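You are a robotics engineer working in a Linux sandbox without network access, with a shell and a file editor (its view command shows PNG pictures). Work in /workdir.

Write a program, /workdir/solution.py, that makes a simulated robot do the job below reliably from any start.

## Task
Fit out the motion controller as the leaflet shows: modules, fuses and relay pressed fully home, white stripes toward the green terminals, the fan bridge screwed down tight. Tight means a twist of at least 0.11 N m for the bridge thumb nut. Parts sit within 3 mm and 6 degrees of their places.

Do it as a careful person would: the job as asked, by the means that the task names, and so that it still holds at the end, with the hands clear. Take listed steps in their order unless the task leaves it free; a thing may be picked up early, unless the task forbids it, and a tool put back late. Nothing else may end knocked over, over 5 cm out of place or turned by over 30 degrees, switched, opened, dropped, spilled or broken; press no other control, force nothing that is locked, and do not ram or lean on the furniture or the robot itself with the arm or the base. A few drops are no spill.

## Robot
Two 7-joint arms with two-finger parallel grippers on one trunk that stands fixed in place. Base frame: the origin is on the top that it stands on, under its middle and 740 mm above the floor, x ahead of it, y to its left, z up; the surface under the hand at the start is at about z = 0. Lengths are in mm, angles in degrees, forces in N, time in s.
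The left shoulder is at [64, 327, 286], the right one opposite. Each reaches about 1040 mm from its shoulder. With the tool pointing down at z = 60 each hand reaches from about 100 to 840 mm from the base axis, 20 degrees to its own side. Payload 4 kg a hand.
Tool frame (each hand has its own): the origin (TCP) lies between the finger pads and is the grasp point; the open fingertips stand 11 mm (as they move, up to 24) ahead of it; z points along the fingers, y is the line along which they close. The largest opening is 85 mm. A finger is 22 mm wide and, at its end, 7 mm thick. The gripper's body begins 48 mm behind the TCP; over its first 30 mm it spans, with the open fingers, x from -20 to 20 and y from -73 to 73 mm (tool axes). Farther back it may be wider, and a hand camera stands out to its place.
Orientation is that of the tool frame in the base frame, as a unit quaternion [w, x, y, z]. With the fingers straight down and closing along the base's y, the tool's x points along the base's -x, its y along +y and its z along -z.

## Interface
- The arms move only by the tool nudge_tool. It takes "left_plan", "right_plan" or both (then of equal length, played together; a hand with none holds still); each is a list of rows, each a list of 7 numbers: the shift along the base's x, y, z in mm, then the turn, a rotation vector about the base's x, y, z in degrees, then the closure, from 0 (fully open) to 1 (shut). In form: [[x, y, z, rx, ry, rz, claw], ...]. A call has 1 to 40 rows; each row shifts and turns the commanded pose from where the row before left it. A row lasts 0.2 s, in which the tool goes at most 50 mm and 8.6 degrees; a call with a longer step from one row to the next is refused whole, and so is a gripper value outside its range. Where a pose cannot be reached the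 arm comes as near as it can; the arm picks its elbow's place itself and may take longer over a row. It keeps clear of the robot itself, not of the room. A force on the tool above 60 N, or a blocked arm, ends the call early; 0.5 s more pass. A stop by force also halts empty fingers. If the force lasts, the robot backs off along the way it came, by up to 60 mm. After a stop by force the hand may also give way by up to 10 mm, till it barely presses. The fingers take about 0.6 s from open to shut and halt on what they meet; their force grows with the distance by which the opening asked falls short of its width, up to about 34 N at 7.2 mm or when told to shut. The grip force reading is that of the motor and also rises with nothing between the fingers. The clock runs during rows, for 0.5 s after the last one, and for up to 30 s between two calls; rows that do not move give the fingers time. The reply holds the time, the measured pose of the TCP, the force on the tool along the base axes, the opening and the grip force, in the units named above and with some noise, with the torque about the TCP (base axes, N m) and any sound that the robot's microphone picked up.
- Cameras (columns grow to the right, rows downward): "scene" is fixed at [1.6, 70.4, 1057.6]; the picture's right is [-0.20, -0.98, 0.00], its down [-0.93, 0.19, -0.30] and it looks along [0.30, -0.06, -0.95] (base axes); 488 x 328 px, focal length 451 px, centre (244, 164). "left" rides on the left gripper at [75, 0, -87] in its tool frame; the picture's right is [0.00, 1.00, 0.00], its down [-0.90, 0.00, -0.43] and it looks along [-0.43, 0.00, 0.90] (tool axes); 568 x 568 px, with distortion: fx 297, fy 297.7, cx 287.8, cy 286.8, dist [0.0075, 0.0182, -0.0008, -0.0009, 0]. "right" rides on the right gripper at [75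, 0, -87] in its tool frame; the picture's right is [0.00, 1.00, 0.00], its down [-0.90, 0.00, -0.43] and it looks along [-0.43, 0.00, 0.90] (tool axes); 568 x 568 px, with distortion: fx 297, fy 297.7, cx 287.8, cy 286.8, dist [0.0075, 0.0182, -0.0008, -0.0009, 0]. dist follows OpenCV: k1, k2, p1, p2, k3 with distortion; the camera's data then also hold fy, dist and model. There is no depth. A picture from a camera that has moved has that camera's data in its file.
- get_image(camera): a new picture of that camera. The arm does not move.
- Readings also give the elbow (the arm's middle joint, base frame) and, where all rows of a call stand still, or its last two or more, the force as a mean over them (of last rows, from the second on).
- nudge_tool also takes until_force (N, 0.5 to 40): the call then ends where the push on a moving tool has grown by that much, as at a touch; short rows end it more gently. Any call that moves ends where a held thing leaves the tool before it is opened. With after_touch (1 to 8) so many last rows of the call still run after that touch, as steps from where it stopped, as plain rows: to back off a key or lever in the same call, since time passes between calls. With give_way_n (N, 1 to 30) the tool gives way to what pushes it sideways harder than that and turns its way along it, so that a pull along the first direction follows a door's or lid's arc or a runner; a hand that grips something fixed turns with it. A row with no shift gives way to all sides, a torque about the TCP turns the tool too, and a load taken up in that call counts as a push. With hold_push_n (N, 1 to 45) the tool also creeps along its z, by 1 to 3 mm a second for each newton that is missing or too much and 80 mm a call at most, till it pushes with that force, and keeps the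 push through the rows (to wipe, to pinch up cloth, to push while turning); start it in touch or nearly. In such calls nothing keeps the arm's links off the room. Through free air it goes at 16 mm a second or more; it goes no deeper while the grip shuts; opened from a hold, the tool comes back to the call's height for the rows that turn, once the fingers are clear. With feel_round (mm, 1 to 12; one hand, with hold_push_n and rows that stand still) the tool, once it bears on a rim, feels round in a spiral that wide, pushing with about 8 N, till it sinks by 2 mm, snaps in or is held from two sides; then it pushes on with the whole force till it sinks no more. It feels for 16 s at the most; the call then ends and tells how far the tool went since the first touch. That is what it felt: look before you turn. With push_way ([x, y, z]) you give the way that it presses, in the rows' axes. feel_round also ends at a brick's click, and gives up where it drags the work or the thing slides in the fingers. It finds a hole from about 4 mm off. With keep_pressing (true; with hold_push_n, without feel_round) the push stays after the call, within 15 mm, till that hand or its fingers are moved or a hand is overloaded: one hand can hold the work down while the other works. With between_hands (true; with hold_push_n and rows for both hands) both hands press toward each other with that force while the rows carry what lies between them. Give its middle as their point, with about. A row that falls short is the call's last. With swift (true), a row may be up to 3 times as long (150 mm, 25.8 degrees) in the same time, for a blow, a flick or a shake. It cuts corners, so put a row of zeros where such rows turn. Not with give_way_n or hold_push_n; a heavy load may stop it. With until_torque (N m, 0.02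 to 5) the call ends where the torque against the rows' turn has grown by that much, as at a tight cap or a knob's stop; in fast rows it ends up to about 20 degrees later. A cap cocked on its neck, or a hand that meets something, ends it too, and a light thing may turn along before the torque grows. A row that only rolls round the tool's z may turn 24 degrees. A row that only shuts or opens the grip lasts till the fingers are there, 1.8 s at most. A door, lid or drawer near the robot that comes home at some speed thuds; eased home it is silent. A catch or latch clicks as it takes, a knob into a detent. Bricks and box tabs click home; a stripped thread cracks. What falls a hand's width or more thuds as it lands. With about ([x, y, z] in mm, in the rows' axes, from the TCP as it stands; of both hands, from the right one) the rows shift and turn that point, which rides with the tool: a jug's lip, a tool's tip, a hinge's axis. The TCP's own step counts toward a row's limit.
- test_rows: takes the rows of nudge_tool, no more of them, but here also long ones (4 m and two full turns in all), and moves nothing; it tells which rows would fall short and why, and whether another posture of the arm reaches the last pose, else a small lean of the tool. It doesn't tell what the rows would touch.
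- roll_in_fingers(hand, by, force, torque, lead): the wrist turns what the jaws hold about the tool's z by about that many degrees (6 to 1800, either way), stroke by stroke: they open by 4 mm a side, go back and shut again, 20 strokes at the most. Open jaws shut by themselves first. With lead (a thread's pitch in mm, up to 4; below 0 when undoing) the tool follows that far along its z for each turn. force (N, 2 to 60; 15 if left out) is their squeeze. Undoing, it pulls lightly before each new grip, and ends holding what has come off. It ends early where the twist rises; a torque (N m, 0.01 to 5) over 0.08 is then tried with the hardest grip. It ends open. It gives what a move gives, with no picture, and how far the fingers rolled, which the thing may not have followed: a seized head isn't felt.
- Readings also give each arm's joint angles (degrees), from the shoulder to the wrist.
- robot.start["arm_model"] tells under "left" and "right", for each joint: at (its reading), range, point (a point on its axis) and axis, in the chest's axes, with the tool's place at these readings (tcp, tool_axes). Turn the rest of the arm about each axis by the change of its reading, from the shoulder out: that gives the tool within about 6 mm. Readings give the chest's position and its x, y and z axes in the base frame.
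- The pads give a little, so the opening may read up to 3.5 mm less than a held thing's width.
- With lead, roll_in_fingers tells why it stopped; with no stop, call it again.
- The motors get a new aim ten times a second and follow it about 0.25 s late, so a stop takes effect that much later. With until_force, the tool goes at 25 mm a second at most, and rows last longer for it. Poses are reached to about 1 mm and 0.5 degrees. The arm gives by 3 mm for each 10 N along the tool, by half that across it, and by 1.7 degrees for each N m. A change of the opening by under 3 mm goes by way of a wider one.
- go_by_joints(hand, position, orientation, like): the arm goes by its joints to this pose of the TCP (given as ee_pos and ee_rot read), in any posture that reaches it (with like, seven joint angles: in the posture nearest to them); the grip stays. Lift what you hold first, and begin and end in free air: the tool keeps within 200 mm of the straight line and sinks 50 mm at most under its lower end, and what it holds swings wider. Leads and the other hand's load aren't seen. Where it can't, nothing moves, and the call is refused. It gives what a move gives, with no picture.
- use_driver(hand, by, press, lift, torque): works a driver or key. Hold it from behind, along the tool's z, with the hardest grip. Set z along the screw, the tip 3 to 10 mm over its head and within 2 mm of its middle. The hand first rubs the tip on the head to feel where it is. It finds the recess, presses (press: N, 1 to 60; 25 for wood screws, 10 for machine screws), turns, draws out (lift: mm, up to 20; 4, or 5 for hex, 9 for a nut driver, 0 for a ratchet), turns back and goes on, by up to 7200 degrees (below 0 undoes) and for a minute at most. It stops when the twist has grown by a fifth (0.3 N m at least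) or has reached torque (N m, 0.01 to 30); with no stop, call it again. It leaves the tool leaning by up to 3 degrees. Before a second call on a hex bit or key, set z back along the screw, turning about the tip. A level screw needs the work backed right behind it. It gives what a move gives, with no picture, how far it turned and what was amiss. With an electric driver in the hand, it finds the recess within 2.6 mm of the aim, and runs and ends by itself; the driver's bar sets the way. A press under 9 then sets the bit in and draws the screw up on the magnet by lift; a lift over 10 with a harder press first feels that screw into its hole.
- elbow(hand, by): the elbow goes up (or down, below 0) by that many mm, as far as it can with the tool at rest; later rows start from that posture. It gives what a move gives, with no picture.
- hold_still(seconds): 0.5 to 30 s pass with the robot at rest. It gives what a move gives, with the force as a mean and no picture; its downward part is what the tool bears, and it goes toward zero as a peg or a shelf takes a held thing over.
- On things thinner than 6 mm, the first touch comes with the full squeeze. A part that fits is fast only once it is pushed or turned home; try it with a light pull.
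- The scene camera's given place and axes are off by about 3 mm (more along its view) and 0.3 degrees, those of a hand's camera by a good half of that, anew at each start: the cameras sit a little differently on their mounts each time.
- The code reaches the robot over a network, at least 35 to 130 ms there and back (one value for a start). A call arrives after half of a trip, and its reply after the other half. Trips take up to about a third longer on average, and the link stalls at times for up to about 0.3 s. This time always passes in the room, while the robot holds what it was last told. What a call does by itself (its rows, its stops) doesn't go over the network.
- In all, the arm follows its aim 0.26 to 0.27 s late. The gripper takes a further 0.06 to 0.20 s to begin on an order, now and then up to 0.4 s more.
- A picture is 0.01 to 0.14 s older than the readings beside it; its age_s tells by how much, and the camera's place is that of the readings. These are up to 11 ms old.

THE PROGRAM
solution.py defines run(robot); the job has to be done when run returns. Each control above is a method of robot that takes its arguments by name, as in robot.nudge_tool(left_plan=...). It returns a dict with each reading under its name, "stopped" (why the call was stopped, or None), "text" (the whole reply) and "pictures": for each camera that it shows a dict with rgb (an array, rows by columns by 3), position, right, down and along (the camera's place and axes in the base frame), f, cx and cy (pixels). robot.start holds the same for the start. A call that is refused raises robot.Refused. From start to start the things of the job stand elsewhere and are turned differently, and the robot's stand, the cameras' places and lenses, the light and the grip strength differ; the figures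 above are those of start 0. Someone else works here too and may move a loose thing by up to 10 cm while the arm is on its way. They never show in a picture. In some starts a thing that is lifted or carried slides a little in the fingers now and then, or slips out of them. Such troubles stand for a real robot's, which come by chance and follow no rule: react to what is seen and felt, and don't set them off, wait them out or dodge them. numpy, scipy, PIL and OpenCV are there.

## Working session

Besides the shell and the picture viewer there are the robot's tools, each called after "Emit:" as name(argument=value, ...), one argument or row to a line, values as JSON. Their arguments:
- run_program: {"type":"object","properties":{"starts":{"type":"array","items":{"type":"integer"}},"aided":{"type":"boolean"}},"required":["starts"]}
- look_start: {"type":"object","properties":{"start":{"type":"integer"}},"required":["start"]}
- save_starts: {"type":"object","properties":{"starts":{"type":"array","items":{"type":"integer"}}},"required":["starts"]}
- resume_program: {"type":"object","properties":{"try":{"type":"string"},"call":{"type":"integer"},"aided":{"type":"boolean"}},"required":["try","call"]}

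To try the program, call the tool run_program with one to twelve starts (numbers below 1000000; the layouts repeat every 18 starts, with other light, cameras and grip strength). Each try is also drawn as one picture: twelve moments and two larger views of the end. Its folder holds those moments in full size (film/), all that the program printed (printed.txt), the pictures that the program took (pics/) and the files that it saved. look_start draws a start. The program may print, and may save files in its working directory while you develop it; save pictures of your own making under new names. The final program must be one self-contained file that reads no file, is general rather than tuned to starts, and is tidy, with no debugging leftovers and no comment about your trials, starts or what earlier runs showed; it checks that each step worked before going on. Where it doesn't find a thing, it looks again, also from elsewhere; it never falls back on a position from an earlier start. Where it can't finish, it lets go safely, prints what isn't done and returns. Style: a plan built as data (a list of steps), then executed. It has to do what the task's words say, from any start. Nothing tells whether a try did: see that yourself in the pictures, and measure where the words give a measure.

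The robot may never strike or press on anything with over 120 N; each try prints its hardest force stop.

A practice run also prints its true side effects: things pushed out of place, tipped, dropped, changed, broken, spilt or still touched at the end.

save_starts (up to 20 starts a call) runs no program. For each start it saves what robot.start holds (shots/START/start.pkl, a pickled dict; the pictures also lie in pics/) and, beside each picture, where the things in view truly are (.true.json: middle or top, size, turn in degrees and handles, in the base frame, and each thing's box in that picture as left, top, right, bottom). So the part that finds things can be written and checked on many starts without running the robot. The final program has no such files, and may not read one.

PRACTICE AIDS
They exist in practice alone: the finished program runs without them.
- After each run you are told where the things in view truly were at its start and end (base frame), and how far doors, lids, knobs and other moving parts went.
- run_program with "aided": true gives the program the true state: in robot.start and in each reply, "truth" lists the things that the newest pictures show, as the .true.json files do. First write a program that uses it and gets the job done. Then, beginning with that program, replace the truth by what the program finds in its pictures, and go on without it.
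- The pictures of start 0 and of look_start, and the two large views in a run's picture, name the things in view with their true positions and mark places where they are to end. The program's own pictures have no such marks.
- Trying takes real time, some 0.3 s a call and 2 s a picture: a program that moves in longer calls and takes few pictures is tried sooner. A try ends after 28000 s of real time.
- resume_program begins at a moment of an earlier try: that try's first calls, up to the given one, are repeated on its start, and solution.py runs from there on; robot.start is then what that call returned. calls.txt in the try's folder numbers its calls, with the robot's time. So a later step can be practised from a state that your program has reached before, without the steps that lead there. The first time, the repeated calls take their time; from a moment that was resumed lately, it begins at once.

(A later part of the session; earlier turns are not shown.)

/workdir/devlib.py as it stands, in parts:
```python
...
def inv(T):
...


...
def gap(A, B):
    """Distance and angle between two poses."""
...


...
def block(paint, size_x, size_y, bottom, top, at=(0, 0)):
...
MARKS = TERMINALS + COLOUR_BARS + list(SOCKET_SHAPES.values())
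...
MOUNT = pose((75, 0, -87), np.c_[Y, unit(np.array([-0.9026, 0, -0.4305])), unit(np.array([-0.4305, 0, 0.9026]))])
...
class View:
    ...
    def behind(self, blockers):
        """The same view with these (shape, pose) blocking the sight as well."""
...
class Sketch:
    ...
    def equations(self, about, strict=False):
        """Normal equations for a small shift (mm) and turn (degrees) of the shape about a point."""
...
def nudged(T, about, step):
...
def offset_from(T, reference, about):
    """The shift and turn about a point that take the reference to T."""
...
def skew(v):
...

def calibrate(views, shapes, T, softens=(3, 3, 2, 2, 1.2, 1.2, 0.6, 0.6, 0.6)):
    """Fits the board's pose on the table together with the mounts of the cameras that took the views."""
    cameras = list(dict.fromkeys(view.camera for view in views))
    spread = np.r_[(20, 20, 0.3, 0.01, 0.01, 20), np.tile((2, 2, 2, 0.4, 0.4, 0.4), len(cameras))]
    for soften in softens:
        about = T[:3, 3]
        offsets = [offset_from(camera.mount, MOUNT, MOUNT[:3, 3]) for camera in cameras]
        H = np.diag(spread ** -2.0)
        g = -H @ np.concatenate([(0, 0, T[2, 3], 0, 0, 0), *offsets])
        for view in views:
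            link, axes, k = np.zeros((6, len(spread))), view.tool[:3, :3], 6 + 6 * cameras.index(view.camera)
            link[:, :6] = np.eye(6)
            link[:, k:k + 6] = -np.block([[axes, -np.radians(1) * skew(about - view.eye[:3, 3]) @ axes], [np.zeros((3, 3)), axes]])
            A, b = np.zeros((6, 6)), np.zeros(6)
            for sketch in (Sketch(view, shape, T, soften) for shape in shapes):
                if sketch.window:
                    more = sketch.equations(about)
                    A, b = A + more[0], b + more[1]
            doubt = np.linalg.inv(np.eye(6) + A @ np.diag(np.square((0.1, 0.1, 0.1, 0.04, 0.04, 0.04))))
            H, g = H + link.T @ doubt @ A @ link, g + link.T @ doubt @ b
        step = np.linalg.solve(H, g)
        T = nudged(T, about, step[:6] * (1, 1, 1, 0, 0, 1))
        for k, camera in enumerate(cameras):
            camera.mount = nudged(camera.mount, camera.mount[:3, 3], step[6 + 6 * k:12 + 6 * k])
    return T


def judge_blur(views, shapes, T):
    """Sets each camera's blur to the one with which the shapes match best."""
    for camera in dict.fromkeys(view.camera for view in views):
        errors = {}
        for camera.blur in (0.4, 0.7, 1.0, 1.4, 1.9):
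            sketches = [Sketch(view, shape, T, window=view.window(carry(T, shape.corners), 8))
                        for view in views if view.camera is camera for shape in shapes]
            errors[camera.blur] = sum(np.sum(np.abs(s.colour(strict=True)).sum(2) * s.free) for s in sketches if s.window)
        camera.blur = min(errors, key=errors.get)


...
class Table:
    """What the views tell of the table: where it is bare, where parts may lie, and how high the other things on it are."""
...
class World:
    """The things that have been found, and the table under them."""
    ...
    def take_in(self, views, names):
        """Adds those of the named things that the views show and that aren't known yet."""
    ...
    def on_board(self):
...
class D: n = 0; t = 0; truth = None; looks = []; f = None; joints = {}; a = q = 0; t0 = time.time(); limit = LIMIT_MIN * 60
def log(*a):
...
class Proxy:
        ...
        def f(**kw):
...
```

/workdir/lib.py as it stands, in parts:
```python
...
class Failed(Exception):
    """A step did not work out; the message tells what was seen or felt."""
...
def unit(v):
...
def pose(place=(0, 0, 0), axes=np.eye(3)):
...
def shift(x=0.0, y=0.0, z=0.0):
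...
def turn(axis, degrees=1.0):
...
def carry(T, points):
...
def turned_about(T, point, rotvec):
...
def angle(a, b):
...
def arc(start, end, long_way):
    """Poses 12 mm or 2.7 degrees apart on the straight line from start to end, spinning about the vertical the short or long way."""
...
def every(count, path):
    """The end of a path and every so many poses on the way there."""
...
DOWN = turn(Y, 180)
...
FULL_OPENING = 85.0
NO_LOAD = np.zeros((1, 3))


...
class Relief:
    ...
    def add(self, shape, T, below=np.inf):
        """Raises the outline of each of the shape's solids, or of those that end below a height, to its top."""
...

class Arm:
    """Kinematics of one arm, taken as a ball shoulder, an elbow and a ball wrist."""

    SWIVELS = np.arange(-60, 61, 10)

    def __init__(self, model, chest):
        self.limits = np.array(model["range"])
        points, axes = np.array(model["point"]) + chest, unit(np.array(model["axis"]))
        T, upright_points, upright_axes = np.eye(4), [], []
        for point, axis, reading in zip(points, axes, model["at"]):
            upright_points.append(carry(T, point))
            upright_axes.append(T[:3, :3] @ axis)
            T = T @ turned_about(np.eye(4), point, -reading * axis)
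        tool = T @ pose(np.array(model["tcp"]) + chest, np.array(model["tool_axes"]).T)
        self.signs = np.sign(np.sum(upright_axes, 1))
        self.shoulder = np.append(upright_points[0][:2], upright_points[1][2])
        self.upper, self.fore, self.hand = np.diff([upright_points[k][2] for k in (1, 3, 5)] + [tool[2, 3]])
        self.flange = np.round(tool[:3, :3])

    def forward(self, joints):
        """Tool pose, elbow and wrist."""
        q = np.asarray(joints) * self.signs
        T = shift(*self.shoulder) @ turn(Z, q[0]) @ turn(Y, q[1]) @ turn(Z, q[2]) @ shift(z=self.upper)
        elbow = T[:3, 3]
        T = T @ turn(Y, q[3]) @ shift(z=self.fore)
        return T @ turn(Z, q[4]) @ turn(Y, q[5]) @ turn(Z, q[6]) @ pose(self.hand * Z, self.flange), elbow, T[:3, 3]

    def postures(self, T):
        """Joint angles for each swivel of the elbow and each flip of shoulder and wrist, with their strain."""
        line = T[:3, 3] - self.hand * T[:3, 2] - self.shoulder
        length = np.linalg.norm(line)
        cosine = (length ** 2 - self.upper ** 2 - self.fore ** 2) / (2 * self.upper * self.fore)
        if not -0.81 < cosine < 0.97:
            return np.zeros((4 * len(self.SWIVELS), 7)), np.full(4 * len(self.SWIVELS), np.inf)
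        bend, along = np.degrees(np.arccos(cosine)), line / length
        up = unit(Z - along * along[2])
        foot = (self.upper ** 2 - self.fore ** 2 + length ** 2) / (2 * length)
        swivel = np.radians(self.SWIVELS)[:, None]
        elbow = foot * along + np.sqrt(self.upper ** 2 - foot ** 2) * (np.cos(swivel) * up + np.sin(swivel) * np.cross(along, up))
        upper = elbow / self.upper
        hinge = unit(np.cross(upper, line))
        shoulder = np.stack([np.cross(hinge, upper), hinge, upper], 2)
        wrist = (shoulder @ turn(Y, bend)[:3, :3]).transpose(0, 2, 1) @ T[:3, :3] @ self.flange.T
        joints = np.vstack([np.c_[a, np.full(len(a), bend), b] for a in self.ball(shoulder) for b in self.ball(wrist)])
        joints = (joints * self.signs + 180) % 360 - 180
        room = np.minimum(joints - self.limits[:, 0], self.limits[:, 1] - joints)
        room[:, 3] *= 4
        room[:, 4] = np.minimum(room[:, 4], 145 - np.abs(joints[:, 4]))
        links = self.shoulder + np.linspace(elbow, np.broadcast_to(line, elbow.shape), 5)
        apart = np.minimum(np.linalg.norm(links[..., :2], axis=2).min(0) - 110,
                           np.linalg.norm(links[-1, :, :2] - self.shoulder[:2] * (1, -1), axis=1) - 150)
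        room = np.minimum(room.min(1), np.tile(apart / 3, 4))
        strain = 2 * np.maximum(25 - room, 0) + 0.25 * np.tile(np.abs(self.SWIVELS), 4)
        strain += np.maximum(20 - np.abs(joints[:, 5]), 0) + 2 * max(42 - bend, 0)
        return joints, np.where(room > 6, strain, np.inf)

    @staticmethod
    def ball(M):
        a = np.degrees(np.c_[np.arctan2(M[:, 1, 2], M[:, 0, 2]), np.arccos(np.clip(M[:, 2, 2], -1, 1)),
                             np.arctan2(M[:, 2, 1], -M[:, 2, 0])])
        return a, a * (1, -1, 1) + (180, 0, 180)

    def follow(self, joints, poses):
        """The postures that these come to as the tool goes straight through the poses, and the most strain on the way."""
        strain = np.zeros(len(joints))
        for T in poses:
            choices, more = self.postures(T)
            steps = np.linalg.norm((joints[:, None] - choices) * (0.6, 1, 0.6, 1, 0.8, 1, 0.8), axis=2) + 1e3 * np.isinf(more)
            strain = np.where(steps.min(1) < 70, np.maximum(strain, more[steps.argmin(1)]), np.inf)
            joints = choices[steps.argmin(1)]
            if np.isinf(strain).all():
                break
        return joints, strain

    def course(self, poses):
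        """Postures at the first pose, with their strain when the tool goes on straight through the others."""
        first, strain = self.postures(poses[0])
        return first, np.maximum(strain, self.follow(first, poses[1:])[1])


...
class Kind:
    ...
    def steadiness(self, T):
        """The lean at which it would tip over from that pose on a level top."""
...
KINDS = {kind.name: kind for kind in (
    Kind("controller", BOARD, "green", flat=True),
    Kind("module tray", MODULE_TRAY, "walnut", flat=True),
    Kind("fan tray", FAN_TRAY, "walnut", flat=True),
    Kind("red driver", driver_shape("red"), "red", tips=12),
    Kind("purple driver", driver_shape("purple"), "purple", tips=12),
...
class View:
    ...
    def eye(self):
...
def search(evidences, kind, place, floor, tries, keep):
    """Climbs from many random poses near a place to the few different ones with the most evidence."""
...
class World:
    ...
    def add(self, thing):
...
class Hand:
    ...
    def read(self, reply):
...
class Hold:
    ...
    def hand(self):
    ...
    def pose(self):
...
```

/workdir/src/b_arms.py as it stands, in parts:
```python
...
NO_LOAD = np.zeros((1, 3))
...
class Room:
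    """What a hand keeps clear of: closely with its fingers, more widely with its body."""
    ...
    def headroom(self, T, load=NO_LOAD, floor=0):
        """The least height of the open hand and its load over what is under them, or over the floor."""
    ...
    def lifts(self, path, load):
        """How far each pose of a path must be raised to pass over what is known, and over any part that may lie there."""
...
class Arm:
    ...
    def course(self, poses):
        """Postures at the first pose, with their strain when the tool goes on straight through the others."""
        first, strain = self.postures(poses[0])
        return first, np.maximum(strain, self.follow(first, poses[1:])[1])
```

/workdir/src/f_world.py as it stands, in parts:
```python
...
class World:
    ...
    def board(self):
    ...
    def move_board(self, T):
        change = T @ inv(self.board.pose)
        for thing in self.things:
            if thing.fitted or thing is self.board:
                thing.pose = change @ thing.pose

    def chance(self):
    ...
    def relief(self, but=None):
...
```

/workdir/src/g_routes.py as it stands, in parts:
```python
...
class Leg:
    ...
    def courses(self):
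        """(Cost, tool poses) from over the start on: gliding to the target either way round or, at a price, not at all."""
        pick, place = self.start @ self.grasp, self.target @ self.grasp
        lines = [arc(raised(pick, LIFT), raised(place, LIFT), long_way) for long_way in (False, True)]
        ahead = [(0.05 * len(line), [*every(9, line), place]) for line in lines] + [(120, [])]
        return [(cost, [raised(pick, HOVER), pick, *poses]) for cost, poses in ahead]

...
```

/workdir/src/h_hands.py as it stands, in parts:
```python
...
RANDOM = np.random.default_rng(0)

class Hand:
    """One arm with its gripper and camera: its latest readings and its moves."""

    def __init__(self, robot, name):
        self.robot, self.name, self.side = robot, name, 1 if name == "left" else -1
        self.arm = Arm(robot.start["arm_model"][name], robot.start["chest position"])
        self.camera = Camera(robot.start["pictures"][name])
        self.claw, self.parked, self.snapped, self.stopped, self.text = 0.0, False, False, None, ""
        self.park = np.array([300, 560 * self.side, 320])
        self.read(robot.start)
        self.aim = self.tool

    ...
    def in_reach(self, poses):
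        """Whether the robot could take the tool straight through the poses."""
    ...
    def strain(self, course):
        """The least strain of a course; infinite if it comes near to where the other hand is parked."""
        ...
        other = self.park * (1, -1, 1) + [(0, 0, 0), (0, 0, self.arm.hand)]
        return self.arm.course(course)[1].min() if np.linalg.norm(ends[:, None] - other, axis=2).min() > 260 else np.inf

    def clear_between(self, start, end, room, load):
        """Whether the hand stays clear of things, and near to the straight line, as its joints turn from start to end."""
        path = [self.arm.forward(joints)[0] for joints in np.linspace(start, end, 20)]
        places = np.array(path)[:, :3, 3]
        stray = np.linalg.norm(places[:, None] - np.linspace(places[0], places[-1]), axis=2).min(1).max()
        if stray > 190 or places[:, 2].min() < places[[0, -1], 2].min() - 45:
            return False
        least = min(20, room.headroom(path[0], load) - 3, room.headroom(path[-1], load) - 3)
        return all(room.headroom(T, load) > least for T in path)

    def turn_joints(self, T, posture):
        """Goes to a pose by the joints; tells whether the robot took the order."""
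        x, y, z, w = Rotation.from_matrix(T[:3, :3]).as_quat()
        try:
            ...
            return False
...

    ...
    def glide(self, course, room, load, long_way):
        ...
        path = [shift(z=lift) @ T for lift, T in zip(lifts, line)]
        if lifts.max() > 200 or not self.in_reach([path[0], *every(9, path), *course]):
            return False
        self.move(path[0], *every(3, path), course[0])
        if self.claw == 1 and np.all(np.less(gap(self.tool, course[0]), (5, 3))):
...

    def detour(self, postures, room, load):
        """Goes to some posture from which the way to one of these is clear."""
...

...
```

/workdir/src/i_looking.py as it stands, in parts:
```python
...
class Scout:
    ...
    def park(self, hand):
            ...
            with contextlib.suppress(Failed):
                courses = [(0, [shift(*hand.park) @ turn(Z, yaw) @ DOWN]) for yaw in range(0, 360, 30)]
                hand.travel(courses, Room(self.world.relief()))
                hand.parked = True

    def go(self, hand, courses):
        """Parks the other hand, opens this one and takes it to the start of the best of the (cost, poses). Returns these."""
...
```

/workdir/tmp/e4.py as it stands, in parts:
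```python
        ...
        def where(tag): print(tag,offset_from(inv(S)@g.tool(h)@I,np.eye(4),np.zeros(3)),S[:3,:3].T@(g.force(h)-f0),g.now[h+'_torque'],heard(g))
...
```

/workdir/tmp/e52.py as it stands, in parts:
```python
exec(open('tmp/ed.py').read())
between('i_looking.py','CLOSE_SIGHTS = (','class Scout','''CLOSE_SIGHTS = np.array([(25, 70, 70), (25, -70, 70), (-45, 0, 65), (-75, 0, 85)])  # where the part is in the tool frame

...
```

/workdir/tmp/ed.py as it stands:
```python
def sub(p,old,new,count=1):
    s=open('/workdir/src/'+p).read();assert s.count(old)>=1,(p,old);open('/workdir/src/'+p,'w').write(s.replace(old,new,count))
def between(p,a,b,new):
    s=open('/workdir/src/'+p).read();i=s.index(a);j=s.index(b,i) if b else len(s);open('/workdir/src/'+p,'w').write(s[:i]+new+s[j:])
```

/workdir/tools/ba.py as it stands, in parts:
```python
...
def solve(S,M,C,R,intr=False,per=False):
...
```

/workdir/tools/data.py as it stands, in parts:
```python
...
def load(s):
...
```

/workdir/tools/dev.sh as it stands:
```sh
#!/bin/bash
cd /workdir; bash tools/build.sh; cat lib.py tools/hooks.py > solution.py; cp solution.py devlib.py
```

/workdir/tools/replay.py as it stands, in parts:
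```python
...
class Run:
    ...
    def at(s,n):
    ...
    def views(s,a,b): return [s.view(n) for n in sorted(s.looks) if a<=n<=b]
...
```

```bash
cd /workdir; cat > tmp/t51.py <<'EOF'
import sys;sys.path.insert(0,'/workdir')
from lib import *
np.set_printoptions(suppress=True, linewidth=200, precision=2)
for k in KINDS.values():
    if not k.flat: print(k.name,[(round(angle(T[:3,2],Z)),T[2,:3].round(2).tolist(),round(k.steadiness(T),1)) for T in k.rests])
EOF
OMP_NUM_THREADS=1 python tmp/t51.py; cat tmp/t22.py; cat tmp/t48.py
```

```text
red driver [(0, [-0.0, 0.0, 1.0], np.float64(30.1)), (97, [0.99, 0.0, -0.12], np.float64(17.8)), (97, [-0.99, 0.0, -0.12], np.float64(17.8)), (108, [-0.0, 0.95, -0.31], np.float64(25.6)), (108, [-0.0, -0.95, -0.31], np.float64(25.8)), (180, [-0.0, 0.0, -1.0], np.float64(29.8))]
purple driver [(0, [-0.0, 0.0, 1.0], np.float64(30.1)), (97, [0.99, 0.0, -0.12], np.float64(17.8)), (97, [-0.99, 0.0, -0.12], np.float64(17.8)), (108, [-0.0, 0.95, -0.31], np.float64(25.6)), (108, [-0.0, -0.95, -0.31], np.float64(25.8)), (180, [-0.0, 0.0, -1.0], np.float64(29.8))]
relay [(0, [-0.0, 0.0, 1.0], np.float64(21.9)), (90, [-1.0, 0.0, 0.0], np.float64(43.9)), (90, [-0.0, 1.0, 0.0], np.float64(43.9)), (90, [1.0, 0.0, 0.0], np.float64(43.9)), (90, [-0.0, -1.0, 0.0], np.float64(43.9)), (180, [-0.0, 0.01, -1.0], np.float64(20.5))]
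yellow fuse [(87, [-0.0, -1.0, 0.05], np.float64(59.2)), (89, [-1.0, 0.0, 0.02], np.float64(15.8)), (180, [-0.0, 0.0, -1.0], np.float64(22.3))]
blue fuse [(87, [-0.0, -1.0, 0.05], np.float64(59.2)), (89, [-1.0, 0.0, 0.02], np.float64(15.8)), (180, [-0.0, 0.0, -1.0], np.float64(22.3))]
radio [(0, [-0.0, 0.0, 1.0], np.float64(38.9)), (69, [-0.0, 0.94, 0.35], np.float64(7.5)), (69, [-0.0, -0.94, 0.35], np.float64(7.5)), (107, [0.96, 0.0, -0.29], np.float64(23.5)), (107, [-0.96, 0.0, -0.29], np.float64(23.5)), (121, [-0.0, 0.86, -0.51], np.float64(16.7)), (122, [-0.0, -0.85, -0.52], np.float64(16.4)), (180, [-0.0, 0.0, -1.0], np.float64(42.1))]
processor [(0, [-0.0, 0.0, 1.0], np.float64(47.5)), (69, [-0.0, 0.93, 0.36], np.float64(5.0)), (69, [-0.0, -0.93, 0.36], np.float64(5.1)), (90, [-0.0, 1.0, 0.0], np.float64(5.2)), (115, [0.91, 0.0, -0.42], np.float64(18.9)), (115, [-0.91, 0.0, -0.42], np.float64(18.9)), (180, [-0.0, 0.0, -1.0], np.float64(46.0))]
spacer [(0, [-0.0, 0.0, 1.0], np.float64(21.6)), (90, [0.0, 1.0, 0.0], np.float64(11.2))]
fan bridge [(0, [-0.0, 0.0, 1.0], np.float64(78.4)), (98, [-0.0, -0.99, -0.15], np.float64(9.7)), (180, [-0.01, 0.0, -1.0], np.float64(21.0))]
thumb nut [(0, [-0.0, 0.0, 1.0], np.float64(25.7)), (47, [-0.0, 0.73, 0.69], np.float64(8.2)), (90, [-0.0, 1.0, 0.0], np.float64(11.2)), (179, [-0.0, 0.01, -1.0], np.float64(22.2))]
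import sys,time;sys.path.insert(0,'tools')
from data import *
import data,lib
class R: pass
def tl(T): return round(angle(T[:3,2],-Z)*np.sign(T[2,0]+1e-9))
for s in map(int,sys.argv[1:]):
    truth,V,B=calibrated(s);r=R();r.start=pickle.load(open(f'shots/{s}/start.pkl','rb'));r.Refused=KeyError;F=Fitter(r)
    W=F.world=World(Table([v for v in V if v.tag=='survey']));data._c.clear();del V
    for n,T in pickle.load(open(f'tmp/exact{s}.pkl','rb')): W.add(Thing(KINDS[n],T))
    out=[]
    for step in make_plan(['red','purple','red','purple','purple']):
        try: t=F.choose(step)
        except Failed: continue
        t.pose=t.kind.plain(t.pose);t0=time.time();txt='';n=step.part
        for k in range(5):
            tilt=angle(t.pose[:3,2],Z)
            try: p,leg=F.next_leg(t,step)
            except Failed as e: txt+=' FAIL';break
            txt+=f" {'' if p is t else p.kind.name+'*'}{leg.hand.name[0]}T{tilt:.0f}[{tl(leg.start@leg.grasp)},{tl(leg.target@leg.grasp)}]c{leg.cost:.0f}+{leg.whole_cost-leg.cost:.0f}"+('z' if abs(leg.grasp[2,1])>.9 else '')+('F' if leg.widths[0]==1 else '')
            if leg.last: break
            p.pose=p.kind.settled(leg.target,0);txt+=f"@{p.centre[0]:.0f},{p.centre[1]:.0f}"
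        t.pose=step.seat_on(W.board);t.fitted=True
        if 'FAIL' in txt or 'fuse' in n or leg.whole_cost>50 or k>0: out.append(f"{n}:{txt} {time.time()-t0:.0f}s")
    print(s,'; '.join(out),flush=True)
import resource;print(resource.getrusage(0).ru_maxrss//1024,'MB')
import sys,re,time;sys.path.insert(0,'/workdir/tools')
from replay import *
for name in sys.argv[1:]:
    r=Run(name);f=r.at(0);ks=[k for k in sorted(r.looks) if k<=r.states[0]][-8:]
    B=f.world.board.pose;vs=[r.view(k).behind(f.world.on_board()) for k in ks];out=[]
    for rep in range(2):
        M=[h.camera.mount.copy() for h in f.hands];B0=B;t0=time.time()
        B=calibrate(vs,MARKS,B,(2,1.2,1.2,.6,.6));out.append(f'B {gap(B,B0)[0]:.2f} z{B[2,3]:.2f} '+' '.join('%.2f/%.2f'%gap(h.camera.mount,m) for h,m in zip(f.hands,M)))
    print(name,*out,f'{time.time()-t0:.0f}s',sep=' | ',flush=True)
```

```bash
cd /workdir; cat > tmp/t52.py <<'EOF'
import sys,re,glob,pickle;sys.path.insert(0,'/workdir');sys.path.insert(0,'tmp')
from lib import *
np.set_printoptions(suppress=True, linewidth=200, precision=0)
def gapof(a,j):
    _,e,w=a.forward(j);L=np.linspace(e,w,9);k=np.linalg.norm(L[:,:2],axis=1).argmin();return np.linalg.norm(L[k,:2]),L[k]
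for d in sorted(glob.glob('runs/017_*')):
    st=pickle.load(open(d+'/start.pkl','rb'));arms={h:Arm(st['arm_model'][n],st['chest position']) for h,n in(('l','left'),('r','right'))};seen=set()
    for l in open(d+'/log.txt'):
        m=re.search(r'REFUSED go_by_joints (.*?) \[(.*?)\] \[(.*?)\] from \[(.*?)\]',l)
        if m and m[4] not in seen:
            seen.add(m[4]);p,j1,j0=(np.array(m[k].split(),float) for k in(2,3,4));a=min(arms.values(),key=lambda a:np.linalg.norm(a.forward(j1)[0][:3,3]-p))
            g=[gapof(a,j)[0] for j in np.linspace(j0,j1,10)];print(d[-2:],l[:5],m[1][:22],'gap start %.0f min %.0f end %.0f'%(g[0],min(g),g[-1]),gapof(a,j0)[1],a.forward(j0)[0][:3,3],p,np.abs(j1-j0).max().round())
cases=pickle.load(open('tmp/glides.pkl','rb'));g=np.array([gapof(a,j1)[0] for a,j0,j1,w in cases]);print(np.sort(g)[:60])
EOF
OMP_NUM_THREADS=1 python tmp/t52.py
```

```text
19  341  it found no way there; gap start 242 min 76 end 236 [242. -10. 490.] [351. 263.  76.] [270. -58. 296.] 89.0
19  378  it found no way there; gap start 257 min 206 end 206 [175. 188. 665.] [380. -22. 241.] [271. -75. 240.] 40.0
19  386  it found no way there; gap start 12 min 12 end 388 [ -4.  11. 524.] [389. -70.  50.] [ 300. -560.  320.] 66.0
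20  369  it found no way there; gap start 109 min 109 end 250 [  41. -101.  638.] [231. -78.  80.] [273. -55.  74.] 137.0
21  304  it found no way there; gap start 72 min 8 end 18 [ 55.  47. 598.] [ 166. -155.  121.] [ 150. -152.  130.] 118.0
21  305  it found no way there; gap start 20 min 15 end 163 [ 19.  -6. 546.] [ 214. -130.  122.] [ 164. -140.  113.] 99.0
21  306  it found no way there; gap start 30 min 15 end 163 [ 19.  23. 571.] [ 364. -112.  139.] [ 164. -140.  113.] 46.0
21  322  it found no way there; gap start 61 min 6 end 158 [ 55.  26. 593.] [246. -55. 224.] [ 164. -140.  113.] 34.0
21  324  it found no way there; gap start 62 min 11 end 158 [ 46.  42. 574.] [286.  -3. 197.] [ 164. -140.  113.] 35.0
21  355  it found no way there; gap start 120 min 7 end 162 [ 15. 119. 647.] [383. 226. 292.] [ 164. -140.  113.] 111.0
21  356  it found no way there; gap start 54 min 16 end 162 [ 39.  37. 599.] [394. -49. 325.] [ 164. -140.  113.] 55.0
21  457  it found no way there; gap start 64 min 16 end 21 [ 48. -43. 481.] [ 251. -102.   82.] [234. -60. 120.] 36.0
21  458  it found no way there; gap start 19 min 19 end 162 [ -4. -18. 513.] [452. -65. 222.] [ 164. -140.  113.] 43.0
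21  460  it found no way there; gap start 84 min 17 end 158 [ 48.  68. 615.] [401. 147. 197.] [ 164. -140.  113.] 48.0
21  506  it found no way there; gap start 317 min 10 end 174 [218. 230. 663.] [403. 135. 187.] [ 162. -140.  110.] 104.0
21  507  it found no way there; gap start 103 min 3 end 174 [ 97.  33. 582.] [367.  32. 116.] [ 162. -140.  110.] 54.0
21  509  it found no way there; gap start 37 min 37 end 37 [  9. -36. 488.] [ 163. -144.  107.] [ 162. -140.  110.] 0.0
21  613  it found no way there; gap start 551 min 116 end 236 [292. 467. 609.] [440. 308. 367.] [420. 282.  63.] 104.0
21  615  it found no way there; gap start 540 min 88 end 210 [289. 457. 616.] [440. 309. 370.] [420. 282.  63.] 106.0
21  616  it found no way there; gap start 539 min 64 end 189 [288. 456. 617.] [439. 308. 372.] [420. 282.  63.] 111.0
21  619  it found no way there; gap start 542 min 141 end 267 [286. 460. 616.] [438. 308. 375.] [420. 282.  63.] 109.0
21  622  it found no way there; gap start 539 min 115 end 236 [283. 459. 619.] [437. 308. 377.] [420. 282.  63.] 101.0
21  624  it found no way there; gap start 538 min 89 end 210 [280. 459. 621.] [437. 307. 380.] [420. 282.  63.] 105.0
21  626  it found no way there; gap start 541 min 66 end 189 [281. 462. 618.] [437. 307. 380.] [420. 282.  63.] 110.0
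21  627  it found no way there; gap start 541 min 142 end 267 [281. 462. 619.] [436. 307. 381.] [420. 282.  63.] 108.0
34 1443  it found no way there; gap start 91 min 15 end 181 [ 84.  35. 593.] [ 111. -118.  179.] [ -88. -191.  110.] 43.0
34 1445  it found no way there; gap start 12 min 12 end 12 [ 11.  -5. 535.] [ -91. -195.  104.] [ -88. -191.  110.] 0.0
34 1455  it found no way there; gap start 175 min 160 end 217 [ -78. -157.  644.] [-133. -414.  161.] [-113. -187.  168.] 65.0
34 1459  it found no way there; gap start 451 min 451 end 451 [ -92. -441.  599.] [ -95. -371.   90.] [-103. -375.   89.] 0.0
34 1464  it found no way there; gap start 461 min 165 end 165 [  10. -460.  683.] [-125. -397.  112.] [-103. -259.   89.] 106.0
34 1467  it found no way there; gap start 460 min 283 end 283 [ -45. -458.  672.] [ -93. -471.  104.] [-103. -259.   89.] 74.0
34 1473  it found no way there; gap start 350 min 350 end 350 [  75. -342.  706.] [-129. -408.  168.] [-133. -428.  168.] 0.0
34 1480  it found no way there; gap start 335 min 217 end 217 [-115. -314.  576.] [-256. -284.  234.] [-113. -187.  168.] 48.0
34 1485  it found no way there; gap start 253 min 217 end 217 [ -52. -248.  617.] [-248. -220.  229.] [-113. -187.  168.] 24.0
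[  5.  12.  12.  12.  15.  18.  19.  33.  37.  47.  48.  51.  53.  62.  63.  65.  65.  65.  67.  67.  69.  75.  78.  87.  89.  92.  95.  96. 100. 104. 105. 106. 106. 107. 109. 109. 109. 110. 111.
 111. 112. 112. 112. 112. 114. 115. 117. 117. 118. 118. 118. 119. 120. 120. 121. 121. 121. 122. 122. 129.]
```

```bash
cd /workdir; cp -r src tmp/src_017; cat > tmp/e1.py <<'EOF'
exec(open('tmp/ed.py').read())
between('b_arms.py','class Arm:',None,'''class Arm:
    """Kinematics of one arm, taken as a ball shoulder, an elbow and a ball wrist."""

    SWIVELS, AXES = np.radians(np.arange(-60, 61, 10))[:, None], np.array([Z, Y, Z, Y, Z, Y, Z])

    def __init__(self, model, chest):
        self.limits = np.array(model["range"])
        points, axes = np.array(model["point"]) + chest, unit(np.array(model["axis"]))
        T, upright_points, upright_axes = np.eye(4), [], []
        for point, axis, reading in zip(points, axes, model["at"]):
            upright_points.append(carry(T, point))
            upright_axes.append(T[:3, :3] @ axis)
            T = T @ turned_about(np.eye(4), point, -reading * axis)
        tool = T @ pose(np.array(model["tcp"]) + chest, np.array(model["tool_axes"]).T)
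        self.signs = np.sign(np.sum(upright_axes, 1))
        self.shoulder = np.append(upright_points[0][:2], upright_points[1][2])
        self.upper, self.fore, self.hand = np.diff([upright_points[k][2] for k in (1, 3, 5)] + [tool[2, 3]])
        self.flange = np.round(tool[:3, :3])

    def links(self, joints):
        """For rows of joint angles: the axes of the links, and their far ends. Link 2 ends at the elbow, 3 at the wrist."""
        turns = Rotation.from_rotvec(((joints * self.signs)[..., None] * self.AXES).reshape(-1, 3), degrees=True).as_matrix()
        axes = np.stack(list(itertools.accumulate(turns.reshape(-1, 7, 3, 3).swapaxes(0, 1), np.matmul)), 1)
        lengths = np.array([0, 0, self.upper, self.fore, 0, 0, self.hand])
        return axes, self.shoulder + np.cumsum(axes[..., 2] * lengths[:, None], 1)

    def tools(self, joints):
        axes, ends = self.links(joints)
        return [pose(end, R @ self.flange) for R, end in zip(axes[:, 6], ends[:, 6])]

    def strains(self, joints, elbow, wrist):
        """How awkward postures are: BEYOND at the end of a joint's range, and more than that too near to the robot's body."""
        room = np.minimum(joints - self.limits[:, 0], self.limits[:, 1] - joints) * (1, 1, 1, 4, 1, 1, 1)
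        apart = np.min([np.linalg.norm(np.linspace(elbow, wrist, 5)[..., :2], axis=2).min(0) - 110, elbow[:, 2] - 250,
                        np.linalg.norm(wrist[:, :2] - self.shoulder[:2] * (1, -1), axis=1) - 150], 0)
        room = np.min([room.min(1), 145 - np.abs(joints[:, 4]), apart / 3], 0)
        aside = np.abs(np.sum((elbow - self.shoulder) * unit(np.cross(wrist - self.shoulder, Z)), 1))
        strain = 2 * np.maximum(25 - room, 0) + 0.06 * aside + np.maximum(20 - np.abs(joints[:, 5]), 0)
        return np.where(room > 6, strain + 2 * np.maximum(42 - joints[:, 3], 0), BEYOND + np.maximum(-apart, 0))

    def postures(self, T):
        """Joint angles for each swivel of the elbow and each flip of shoulder and wrist that the arm can take."""
        line = T[:3, 3] - self.hand * T[:3, 2] - self.shoulder
        length = np.linalg.norm(line)
        cosine = (length ** 2 - self.upper ** 2 - self.fore ** 2) / (2 * self.upper * self.fore)
        if not -0.81 < cosine < 0.97:
            return np.zeros((0, 7))
        bend, along = np.degrees(np.arccos(cosine)), line / length
        up = unit(Z - along * along[2])
        foot = (self.upper ** 2 - self.fore ** 2 + length ** 2) / (2 * length)
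        out = np.cos(self.SWIVELS) * up + np.sin(self.SWIVELS) * np.cross(along, up)
        elbow = foot * along + np.sqrt(self.upper ** 2 - foot ** 2) * out
        hinge = unit(np.cross(elbow, line))
        shoulder = np.stack([np.cross(hinge, unit(elbow)), hinge, unit(elbow)], 2)
        wrist = (shoulder @ turn(Y, bend)[:3, :3]).transpose(0, 2, 1) @ T[:3, :3] @ self.flange.T
        joints = np.vstack([np.c_[a, np.full(len(a), bend), b] for a in self.ball(shoulder) for b in self.ball(wrist)])
        joints = (joints * self.signs + 180) % 360 - 180
        return joints[np.all((joints > self.limits[:, 0]) & (joints < self.limits[:, 1]), 1)]

    @staticmethod
    def ball(M):
        a = np.degrees(np.c_[np.arctan2(M[:, 1, 2], M[:, 0, 2]), np.arccos(np.clip(M[:, 2, 2], -1, 1)),
                             np.arctan2(M[:, 2, 1], -M[:, 2, 0])])
        return a, a * (1, -1, 1) + (180, 0, 180)

    def follow(self, joints, poses):
        """The postures that these come to as the tool goes through the poses, and the most strain on the way.

        Like the robot, it turns the joints as little as it can.
        """
        worst, scale = np.zeros(len(joints)), 60
        for T in [*poses, poses[-1], None] if len(joints) else ():
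            axes, ends = self.links(joints)
            worst = np.maximum(worst, self.strains(joints, ends[:, 2], ends[:, 3]))
            if T is not None:
                hinges = np.einsum("pkij,kj->pki", axes, self.AXES * self.signs[:, None])
                J = np.dstack([np.cross(hinges, ends[:, 6:] - ends)[..., :3] / scale, hinges])
                twist = np.cross(axes[:, 6].swapaxes(1, 2), self.flange @ T[:3, :3].T).sum(1) / 2
                error = np.c_[(T[:3, 3] - ends[:, 6]) / scale, twist][..., None]
                steps = J @ np.linalg.solve(J.swapaxes(1, 2) @ J + 2e-3 * np.eye(6), error)
                joints = np.clip(joints + np.degrees(steps[..., 0]), *self.limits.T)
        return joints, worst

    def course(self, poses):
        """The postures at the first pose from which the tool can go on through the others, and their strains."""
        first = self.postures(poses[0])
        strains = self.follow(first, poses[1:] or poses)[1]
        return first[strains < BEYOND], strains[strains < BEYOND]
''')
sub('b_arms.py','NO_LOAD = np.zeros((1, 3))','NO_LOAD = np.zeros((1, 3))\nBEYOND = 150')
sub('b_arms.py','''                J = np.dstack([np.cross(hinges, ends[:, 6:] - ends)[..., :3] / scale, hinges])''','''                bases = np.concatenate([ends[:, :1], ends[:, :-1]], 1)
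                J = np.dstack([np.cross(hinges, ends[:, 6:] - bases) / scale, hinges])''')
EOF
python tmp/e1.py; tools/dev.sh; cat > tmp/t53.py <<'EOF'
import sys,pickle,time;sys.path.insert(0,'/workdir')
from lib import *
np.set_printoptions(suppress=True, linewidth=200, precision=1)
cases=pickle.load(open('tmp/glides.pkl','rb'))
rng=np.random.default_rng(0);sel=[cases[k] for k in rng.choice(len(cases),300,replace=False)]
lines=[arc(*a.tools(np.array([j0,j1])),w) for a,j0,j1,w in sel]
for n in (1,2,3,4,6,9):
    t0=time.time();res=[a.follow(j0[None],every(n,l)) for (a,j0,j1,w),l in zip(sel,lines)];dt=time.time()-t0
    e=np.array([np.linalg.norm(a.links(r[0])[1][0,2]-a.links(j1[None])[1][0,2]) for (a,j0,j1,w),r in zip(sel,res)]);print(n,np.percentile(e,[25,50,75,90,97]),f'{dt/.3:.1f} ms',np.mean([r[1]>=150 for r in res]),np.mean([r[1]>150 for r in res]))
a=sel[0][0];T=shift(400,a.shoulder[1]/3,50)@DOWN
t0=time.time()
for _ in range(200): r=a.course([shift(z=90)@T,T])
print((time.time()-t0)/.2,'ms',len(r[0]),r[1].min())
t0=time.time()
for _ in range(200): r=a.postures(T)
print((time.time()-t0)/.2,'ms')
EOF
OMP_NUM_THREADS=1 python tmp/t53.py; python - <<'EOF'
import sys,time,pickle,importlib.util
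src=open('/workdir/runs/017_start19/solution.py').read().split('# ================================================================ DEV')[0];import types;m=types.ModuleType('old');sys.modules['old']=m;exec(src,m.__dict__)
st=pickle.load(open('/workdir/runs/017_start19/start.pkl','rb'));a=m.Arm(st['arm_model']['left'],st['chest position']);T=m.shift(400,100,50)@m.DOWN
t0=time.time()
for _ in range(200): r=a.course([m.shift(z=90)@T,T])
print('old',(time.time()-t0)/.2,'ms')
EOF
```

```text
1 [ 0.7  1.9  5.8 16.2 69.7] 38.9 ms 0.07 0.04
2 [ 0.8  2.   5.6 16.3 72.3] 20.3 ms 0.06666666666666667 0.04
3 [ 0.9  2.1  5.3 16.2 72.6] 14.1 ms 0.06666666666666667 0.04
4 [ 0.8  2.1  5.4 19.6 94.1] 10.9 ms 0.07333333333333333 0.03666666666666667
6 [  0.9   2.3   6.5  18.7 121.6] 8.0 ms 0.07 0.03666666666666667
9 [  1.    2.9   7.3  24.3 125.9] 5.9 ms 0.08333333333333333 0.03666666666666667
4.357653856277466 ms 15 1.7053025658242404e-15
0.8571100234985352 ms
old 2.671370506286621 ms
```

```bash
cd /workdir; cat > tmp/e2.py <<'EOF'
exec(open('tmp/ed.py').read())
between('b_arms.py','    def strains(self','    def postures(self','''    def apart(self, ends):
        """The room that the forearm has beside the robot's mast, the other shoulder and what is on the table."""
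        elbow, wrist = ends[:, 2], ends[:, 3]
        forearm = elbow + np.arange(5)[:, None, None] / 4 * (wrist - elbow)
        return np.min([np.hypot(forearm[..., 0], forearm[..., 1]).min(0) - 110, elbow[:, 2] - 250,
                       np.hypot(*(wrist[:, :2] - self.shoulder[:2] * (1, -1)).T) - 150], 0)

    def strains(self, joints, ends):
        """How awkward postures are: BEYOND at the end of a joint's range, and more than that where the forearm has no room."""
        room = np.minimum(joints - self.limits[:, 0], self.limits[:, 1] - joints) * (1, 1, 1, 4, 1, 1, 1)
        apart, elbow, wrist = self.apart(ends), ends[:, 2] - self.shoulder, ends[:, 3] - self.shoulder
        room = np.min([room.min(1), 145 - np.abs(joints[:, 4]), apart / 3], 0)
        aside = np.abs(elbow[:, 0] * wrist[:, 1] - elbow[:, 1] * wrist[:, 0]) / np.hypot(wrist[:, 0], wrist[:, 1])
        strain = 2 * np.maximum(25 - room, 0) + 0.06 * aside + np.maximum(20 - np.abs(joints[:, 5]), 0)
        return np.where(room > 6, strain + 2 * np.maximum(42 - joints[:, 3], 0), BEYOND + np.maximum(-apart, 0))

''')
sub('b_arms.py','[*poses, poses[-1], None]','[*poses, None]')
sub('b_arms.py','self.strains(joints, ends[:, 2], ends[:, 3])','self.strains(joints, ends)')
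sub('b_arms.py','self.follow(first, poses[1:] or poses)','self.follow(first, poses[1:])')
sub('g_routes.py','[*every(9, line), place]','[*every(8, line), place]')
sub('h_hands.py','np.array([300, 560 * self.side, 320])','np.array([200, 600 * self.side, 390])')
sub('h_hands.py','self.arm.course(course)[1].min() if','self.arm.course(course)[1].min(initial=np.inf) if')
sub('h_hands.py','''        return self.arm.course(course)[1].min(initial=np.inf) if np.linalg.norm(ends[:, None] - other, axis=2).min() > 260 else np.inf
''','''        free = np.linalg.norm(ends[:, None] - other, axis=2).min() > 260
        return self.arm.course(course)[1].min(initial=np.inf) if free else np.inf
''')
between('h_hands.py','    def clear_between','    def turn_joints','''    def clear_between(self, start, end, room, load):
        """Whether arm and hand stay clear of things, and the hand near to the straight line, as the joints turn from start to end."""
        postures = np.linspace(start, end, 20)
        path, apart = self.arm.tools(postures), self.arm.apart(self.arm.links(postures)[1])
        places = np.array(path)[:, :3, 3]
        stray = np.linalg.norm(places[:, None] - np.linspace(places[0], places[-1]), axis=2).min(1).max()
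        if stray > 190 or places[:, 2].min() < places[[0, -1], 2].min() - 45 or apart.min() < min(40, *apart[[0, -1]] - 5):
            return False
        least = min(20, room.headroom(path[0], load) - 3, room.headroom(path[-1], load) - 3)
        return all(room.headroom(T, load) > least for T in path)

''')
sub('h_hands.py','''        if lifts.max() > 200 or not self.in_reach([path[0], *every(9, path), *course]):
            return False
''','''        ahead = [path[0], *every(4, path), *course]
        now, worst = (self.arm.follow(self.joints[None], poses)[1].item() for poses in ([], ahead))
        if lifts.max() > 200 or worst > max(now + 5, BEYOND) or not self.in_reach([path[0], *every(9, path), *course]):
            return False
''')
between('h_hands.py','    def detour',None,'''    def detour(self, courses, room, load):
        """Goes to some posture from which the joints' way to one of the courses is clear."""
        postures = [posture for _, _, posture in self.swings(courses)[:12:2]]
        for spread, posture in itertools.product(np.linspace(0.3, 2, 60), postures):
            via = (self.joints + posture) / 2 + RANDOM.normal(0, spread, 7) * (20, 20, 10, 20, 10, 10, 10)
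            T = self.arm.tools(via[None])[0]
            fit = self.arm.follow(via[None], [])[1] < 60 and 50 < room.headroom(T, load) < 300 and self.strain([T]) < 60
            if fit and all(self.clear_between(*ends, room, load) for ends in ((self.joints, via), (via, posture))):
                if self.turn_joints(T, via):
                    return

    def swings(self, courses):
        """The best (cost, course, posture). A load is rather glided than swung."""
        ways = [(cost + strain + 0.15 * np.abs(posture - self.joints).max() + (200 if self.claw == 1 else 15), course, posture)
                for cost, course in courses for posture, strain in zip(*self.arm.course(course))]
        return sorted(ways, key=lambda way: way[0])[:40]

    def glides(self, courses):
        """The best (cost, course, long way)."""
        ways = []
        for (cost, course), long_way in itertools.product(courses, (False, True)):
            line = arc(self.aim, course[0], long_way)
            joints, on_the_way = self.arm.follow(self.joints[None], every(6, line))
            strain = max(0.6 * on_the_way.item(), self.arm.follow(joints, course)[1].item())
            ways.append((cost + strain + 0.15 * len(line), course, long_way))
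        return sorted(ways, key=lambda way: way[0])[:8]

    def go_at_once(self, courses, room, load):
        """Takes the best way that is open. Returns its course, or None."""
        ways = [(*way, self.swing) for way in self.swings(courses)] + [(*way, self.glide) for way in self.glides(courses)]
        return next((course for _, course, how, go in sorted(ways, key=lambda way: way[0]) if go(course, room, load, how)), None)

    def travel(self, courses, room, load=NO_LOAD):
        """Goes to the start of the best of the (cost, poses), in a posture that suits all its poses. Returns these."""
        self.parked = False
        for attempt in range(5):
            if attempt % 2:
                self.detour(courses, room, load)
            elif attempt:
                self.go_at_once(upright_at((380, 150 * self.side, 220) + RANDOM.uniform(-40, 40, 3)), room, load)
            course = self.go_at_once(courses, room, load)
            if course:
                return course
        raise Failed("the arm found no way there")
''')
sub('h_hands.py','''class Hand:''','''def upright_at(place):
    """Courses that end at a place with the fingers down."""
    return [(0, [shift(*place) @ turn(Z, yaw) @ DOWN]) for yaw in range(0, 360, 30)]


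class Hand:''')
sub('i_looking.py','''                courses = [(0, [shift(*hand.park) @ turn(Z, yaw) @ DOWN]) for yaw in range(0, 360, 30)]
                hand.travel(courses, Room(self.world.relief()))
''','''                hand.travel(upright_at(hand.park), Room(self.world.relief()))
''')
sub('f_world.py','''        for thing in self.things:
            if thing.fitted or thing is self.board:
                thing.pose = change @ thing.pose
''','''        for thing in self.things:
            thing.pose = change @ thing.pose if thing.fitted else thing.pose
        self.board.pose = T
''')
EOF
python tmp/e2.py; tools/dev.sh; grep -n "forward" src/*.py tools/*.py | head; cat tmp/t35.py
```

```text
import sys;sys.path.insert(0,'tools')
from replay import *
import devlib
ims=[];labs=[]
def relocate(run,n,verbose,half=30):
    r=Run(run);f=r.at(n);ks=[k for k in sorted(r.looks) if k<=n][-3:];vs=[r.view(k) for k in ks];t=f.choose(r.step);k=t.kind
    L=[l for l in open(r.dir+'/log.txt') if ' locate ' in l and int(l.split()[0])==n]
    om=devlib.mismatches;first=[1]
    def mm(views,shape,poses):
        x=om(views,shape,poses)
        if verbose and first and first.pop():
            ev=evidence_round(views,k,carry(poses[np.argmin(x)],shape.centre),f.world.shapes(t),3)
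            for T,e in zip(poses,x): m=judge(ev,k,T);print('   ',versus(k,T).split(' true')[0],'%.2f'%e,'q%.2f s%.0f a%.2f'%(m.quality,m.score,agreement(views,shape,T)))
        return x
    devlib.mismatches=mm;print('believed',t.centre)
    ok=f.relocate(vs,t);devlib.mismatches=om;print(run,n,ok,versus(t.kind,t.pose),'q%.1f a%.2f'%(D.q,D.a))
    for v in vs: ims.append(outline(v,t.kind.shape,t.pose,half=t.kind.shape.radius*1.7));labs.append(f'{run[4:]} {n}')
for a in sys.argv[2:]:
    run,n=a.split(':');relocate(run,int(n),int(sys.argv[1]))
montage(ims,'tmp/m.png',6,1,labs)
```

```bash
cd /workdir; cat > tmp/e3.py <<'EOF'
exec(open('tmp/ed.py').read())
between('d_vision.py','def calibrate(','def judge_blur','''def calibration_step(views, cameras, shapes, T, soften):
    """The small shifts and turns of the board, and of each camera on its mount, that fit the views better."""
    spread = np.r_[(20, 20, 0.3, 0.01, 0.01, 20), np.tile((2, 2, 2, 0.4, 0.4, 0.4), len(cameras))]
    about, H = T[:3, 3], np.diag(spread ** -2.0)
    g = -H @ np.concatenate([(0, 0, T[2, 3], 0, 0, 0), *[offset_from(camera.mount, MOUNT, MOUNT[:3, 3]) for camera in cameras]])
    for view in views:
        link, axes, k = np.zeros((6, len(spread))), view.tool[:3, :3], 6 + 6 * cameras.index(view.camera)
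        link[:, :6] = np.eye(6)
        link[:, k:k + 6] = -np.block([[axes, -np.radians(1) * skew(about - view.eye[:3, 3]) @ axes], [np.zeros((3, 3)), axes]])
        A, b = np.zeros((6, 6)), np.zeros(6)
        for sketch in (Sketch(view, shape, T, soften) for shape in shapes):
            if sketch.window:
                more = sketch.equations(about)
                A, b = A + more[0], b + more[1]
        doubt = np.linalg.inv(np.eye(6) + A @ np.diag(np.square((0.1, 0.1, 0.1, 0.04, 0.04, 0.04))))
        H, g = H + link.T @ doubt @ A @ link, g + link.T @ doubt @ b
    return np.linalg.solve(H, g).reshape(-1, 6)


def calibrate(views, shapes, T):
    """Fits the board's pose on the table together with the mounts of the cameras that took the views."""
    cameras = list(dict.fromkeys(view.camera for view in views))
    for soften in (3, 2, 1.2, 0.6):
        for _ in range(12):
            steps = 1.3 * calibration_step(views, cameras, shapes, T, soften)
            T = nudged(T, T[:3, 3], steps[0] * (1, 1, 1, 0, 0, 1))
            for camera, step in zip(cameras, steps[1:]):
                camera.mount = nudged(camera.mount, camera.mount[:3, 3], step)
            if np.abs(steps * (1, 1, 1, 3, 3, 3)).max() < 0.06 + 0.04 * soften:
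                break
    return T


''')
EOF
python tmp/e3.py; tools/dev.sh; cat > tmp/t54.py <<'EOF'
import sys,re,time;sys.path.insert(0,'/workdir/tools')
from replay import *
import devlib
np.set_printoptions(precision=2)
old=devlib.calibration_step;hist=[]
def cs(v,c,s,T,so):
    r=old(v,c,s,T,so);hist.append(f'{so}:{np.abs(r*(1,1,1,3,3,3)).max():.2f}');return r
devlib.calibration_step=cs
for name in sys.argv[1:]:
    r=Run('017_start'+name);f=r.at(0);ks=[k for k in sorted(r.looks) if k<=r.states[0]];was=[h.camera.mount.copy() for h in f.hands]
    for h in f.hands: h.camera.mount=MOUNT.copy();h.camera.blur=.8
    vs=[r.view(k) for k in ks[:-8]];w=World(Table(vs));w.take_in(vs,['controller']);B0=w.board.pose;del vs
    vs=[r.view(k).behind(w.on_board()) for k in ks[-8:]];hist.clear();t0=time.time();B=calibrate(vs,MARKS,B0)
    tr=[t for t in D.truth if 'controller' in t['name']][0]
    print(name,'moved',np.array(gap(B,B0)),'err',B[:2,3]-tr['centre'][:2],'z%.2f'%B[2,3],'vs old',[np.array(gap(h.camera.mount,m)) for h,m in zip(f.hands,was)],'mount',[np.array(gap(h.camera.mount,MOUNT)) for h in f.hands],f'{time.time()-t0:.0f}s\n    ',*hist,flush=True)
EOF
export OMP_NUM_THREADS=1; python tmp/t54.py 30 34 19 23 20 21 > tmp/o1.txt & python tmp/t54.py 22 25 27 29 33 35 > tmp/o2.txt; wait; cat tmp/o1.txt tmp/o2.txt
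```

```text
30 moved [3.92 0.22] err [-0.12 -0.01] z-0.15 vs old [array([0.62, 0.16]), array([3.58, 0.37])] mount [array([1.44, 0.01]), array([3.72, 0.3 ])] 22s
     3:0.79 3:0.56 3:0.33 3:0.36 3:0.29 3:0.26 3:0.38 3:0.53 3:0.63 3:0.66 3:0.56 3:0.39 2:0.38 2:0.32 2:0.18 2:0.22 2:0.12 2:0.06 1.2:0.10 1.2:0.05 0.6:0.05
34 moved [1.24 0.28] err [-0.07  0.08] z-0.11 vs old [array([0.56, 0.14]), array([0.09, 0.04])] mount [array([1.88, 0.33]), array([1.31, 0.06])] 25s
     3:0.42 3:0.29 3:0.27 3:0.24 3:0.24 3:0.26 3:0.23 3:0.16 3:0.20 3:0.16 3:0.13 2:0.23 2:0.22 2:0.14 2:0.08 1.2:0.16 1.2:0.11 1.2:0.09 1.2:0.03 0.6:0.09 0.6:0.07 0.6:0.04
19 moved [2.14 0.17] err [-0.29  0.26] z-0.04 vs old [array([1.8 , 0.39]), array([0.48, 0.29])] mount [array([2.85, 0.19]), array([1.64, 0.17])] 21s
     3:0.67 3:0.37 3:0.27 3:0.31 3:0.33 3:0.22 3:0.23 3:0.20 3:0.17 3:0.14 2:0.38 2:0.14 2:0.12 2:0.07 1.2:0.17 1.2:0.12 1.2:0.05 0.6:0.08 0.6:0.02
23 moved [2.49 0.08] err [-0.2   0.08] z-0.10 vs old [array([0.34, 0.09]), array([1.39, 0.28])] mount [array([2.45, 0.18]), array([5.13, 0.22])] 21s
     3:0.60 3:0.51 3:0.56 3:0.57 3:0.58 3:0.48 3:0.44 3:0.46 3:0.39 3:0.35 3:0.30 3:0.23 2:0.15 2:0.14 2:0.09 1.2:0.11 1.2:0.09 1.2:0.05 0.6:0.07 0.6:0.04
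20 moved [1.08 0.02] err [-0.06  0.06] z0.03 vs old [array([0.09, 0.02]), array([0.09, 0.02])] mount [array([2.54, 0.21]), array([2.33, 0.2 ])] 14s
     3:0.85 3:0.47 3:0.26 3:0.19 3:0.14 2:0.23 2:0.19 2:0.14 2:0.09 1.2:0.13 1.2:0.10 1.2:0.07 0.6:0.08 0.6:0.04
21 moved [2.32 0.06] err [-0.18 -0.46] z-0.20 vs old [array([0.24, 0.09]), array([0.18, 0.11])] mount [array([1.39, 0.07]), array([2.31, 0.23])] 17s
     3:0.88 3:0.45 3:0.20 3:0.18 3:0.15 3:0.17 3:0.19 3:0.22 3:0.20 3:0.14 3:0.11 2:0.16 2:0.09 1.2:0.17 1.2:0.12 1.2:0.06 0.6:0.06
22 moved [1.43 0.2 ] err [-0.15  0.06] z-0.05 vs old [array([0.08, 0.01]), array([0.08, 0.02])] mount [array([1.35, 0.12]), array([2.11, 0.12])] 14s
     3:1.08 3:0.60 3:0.20 3:0.37 3:0.32 3:0.22 3:0.15 3:0.08 2:0.18 2:0.11 2:0.07 1.2:0.13 1.2:0.07 0.6:0.06
25 moved [2.39 0.21] err [-0.06  0.05] z0.14 vs old [array([0.3 , 0.09]), array([0.26, 0.07])] mount [array([2.95, 0.14]), array([2.71, 0.14])] 20s
     3:1.02 3:0.67 3:0.42 3:0.24 3:0.20 3:0.17 3:0.18 3:0.16 3:0.16 3:0.14 3:0.17 3:0.10 2:0.12 2:0.08 1.2:0.16 1.2:0.11 1.2:0.04 0.6:0.07 0.6:0.03
27 moved [1.85 0.06] err [-0.01  0.3 ] z0.13 vs old [array([0.4 , 0.11]), array([0.15, 0.05])] mount [array([2.32, 0.22]), array([3.57, 0.05])] 15s
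     3:0.43 3:0.49 3:0.51 3:0.47 3:0.37 3:0.23 3:0.14 2:0.31 2:0.13 2:0.06 1.2:0.10 1.2:0.05 0.6:0.11 0.6:0.03
29 moved [2.66 0.11] err [-0.43  0.31] z0.11 vs old [array([0.36, 0.15]), array([0.35, 0.16])] mount [array([2.4 , 0.12]), array([2.27, 0.15])] 18s
     3:0.35 3:0.38 3:0.48 3:0.46 3:0.34 3:0.19 3:0.27 3:0.24 3:0.16 3:0.12 2:0.24 2:0.17 2:0.06 1.2:0.16 1.2:0.08 0.6:0.08 0.6:0.06
33 moved [0.88 0.33] err [ 0.34 -0.14] z0.41 vs old [array([0.22, 0.07]), array([0.13, 0.06])] mount [array([3.33, 0.29]), array([3.36, 0.28])] 14s
     3:1.53 3:0.82 3:0.39 3:0.16 3:0.13 2:0.34 2:0.17 2:0.10 1.2:0.43 1.2:0.20 1.2:0.09 1.2:0.04 0.6:0.23 0.6:0.09 0.6:0.04
35 moved [1.5  0.05] err [0.13 0.34] z-0.07 vs old [array([0.09, 0.02]), array([0.13, 0.03])] mount [array([2.9 , 0.22]), array([2.12, 0.14])] 13s
     3:0.56 3:0.41 3:0.29 3:0.23 3:0.16 3:0.12 2:0.24 2:0.16 2:0.09 1.2:0.12 1.2:0.07 0.6:0.08 0.6:0.04
```

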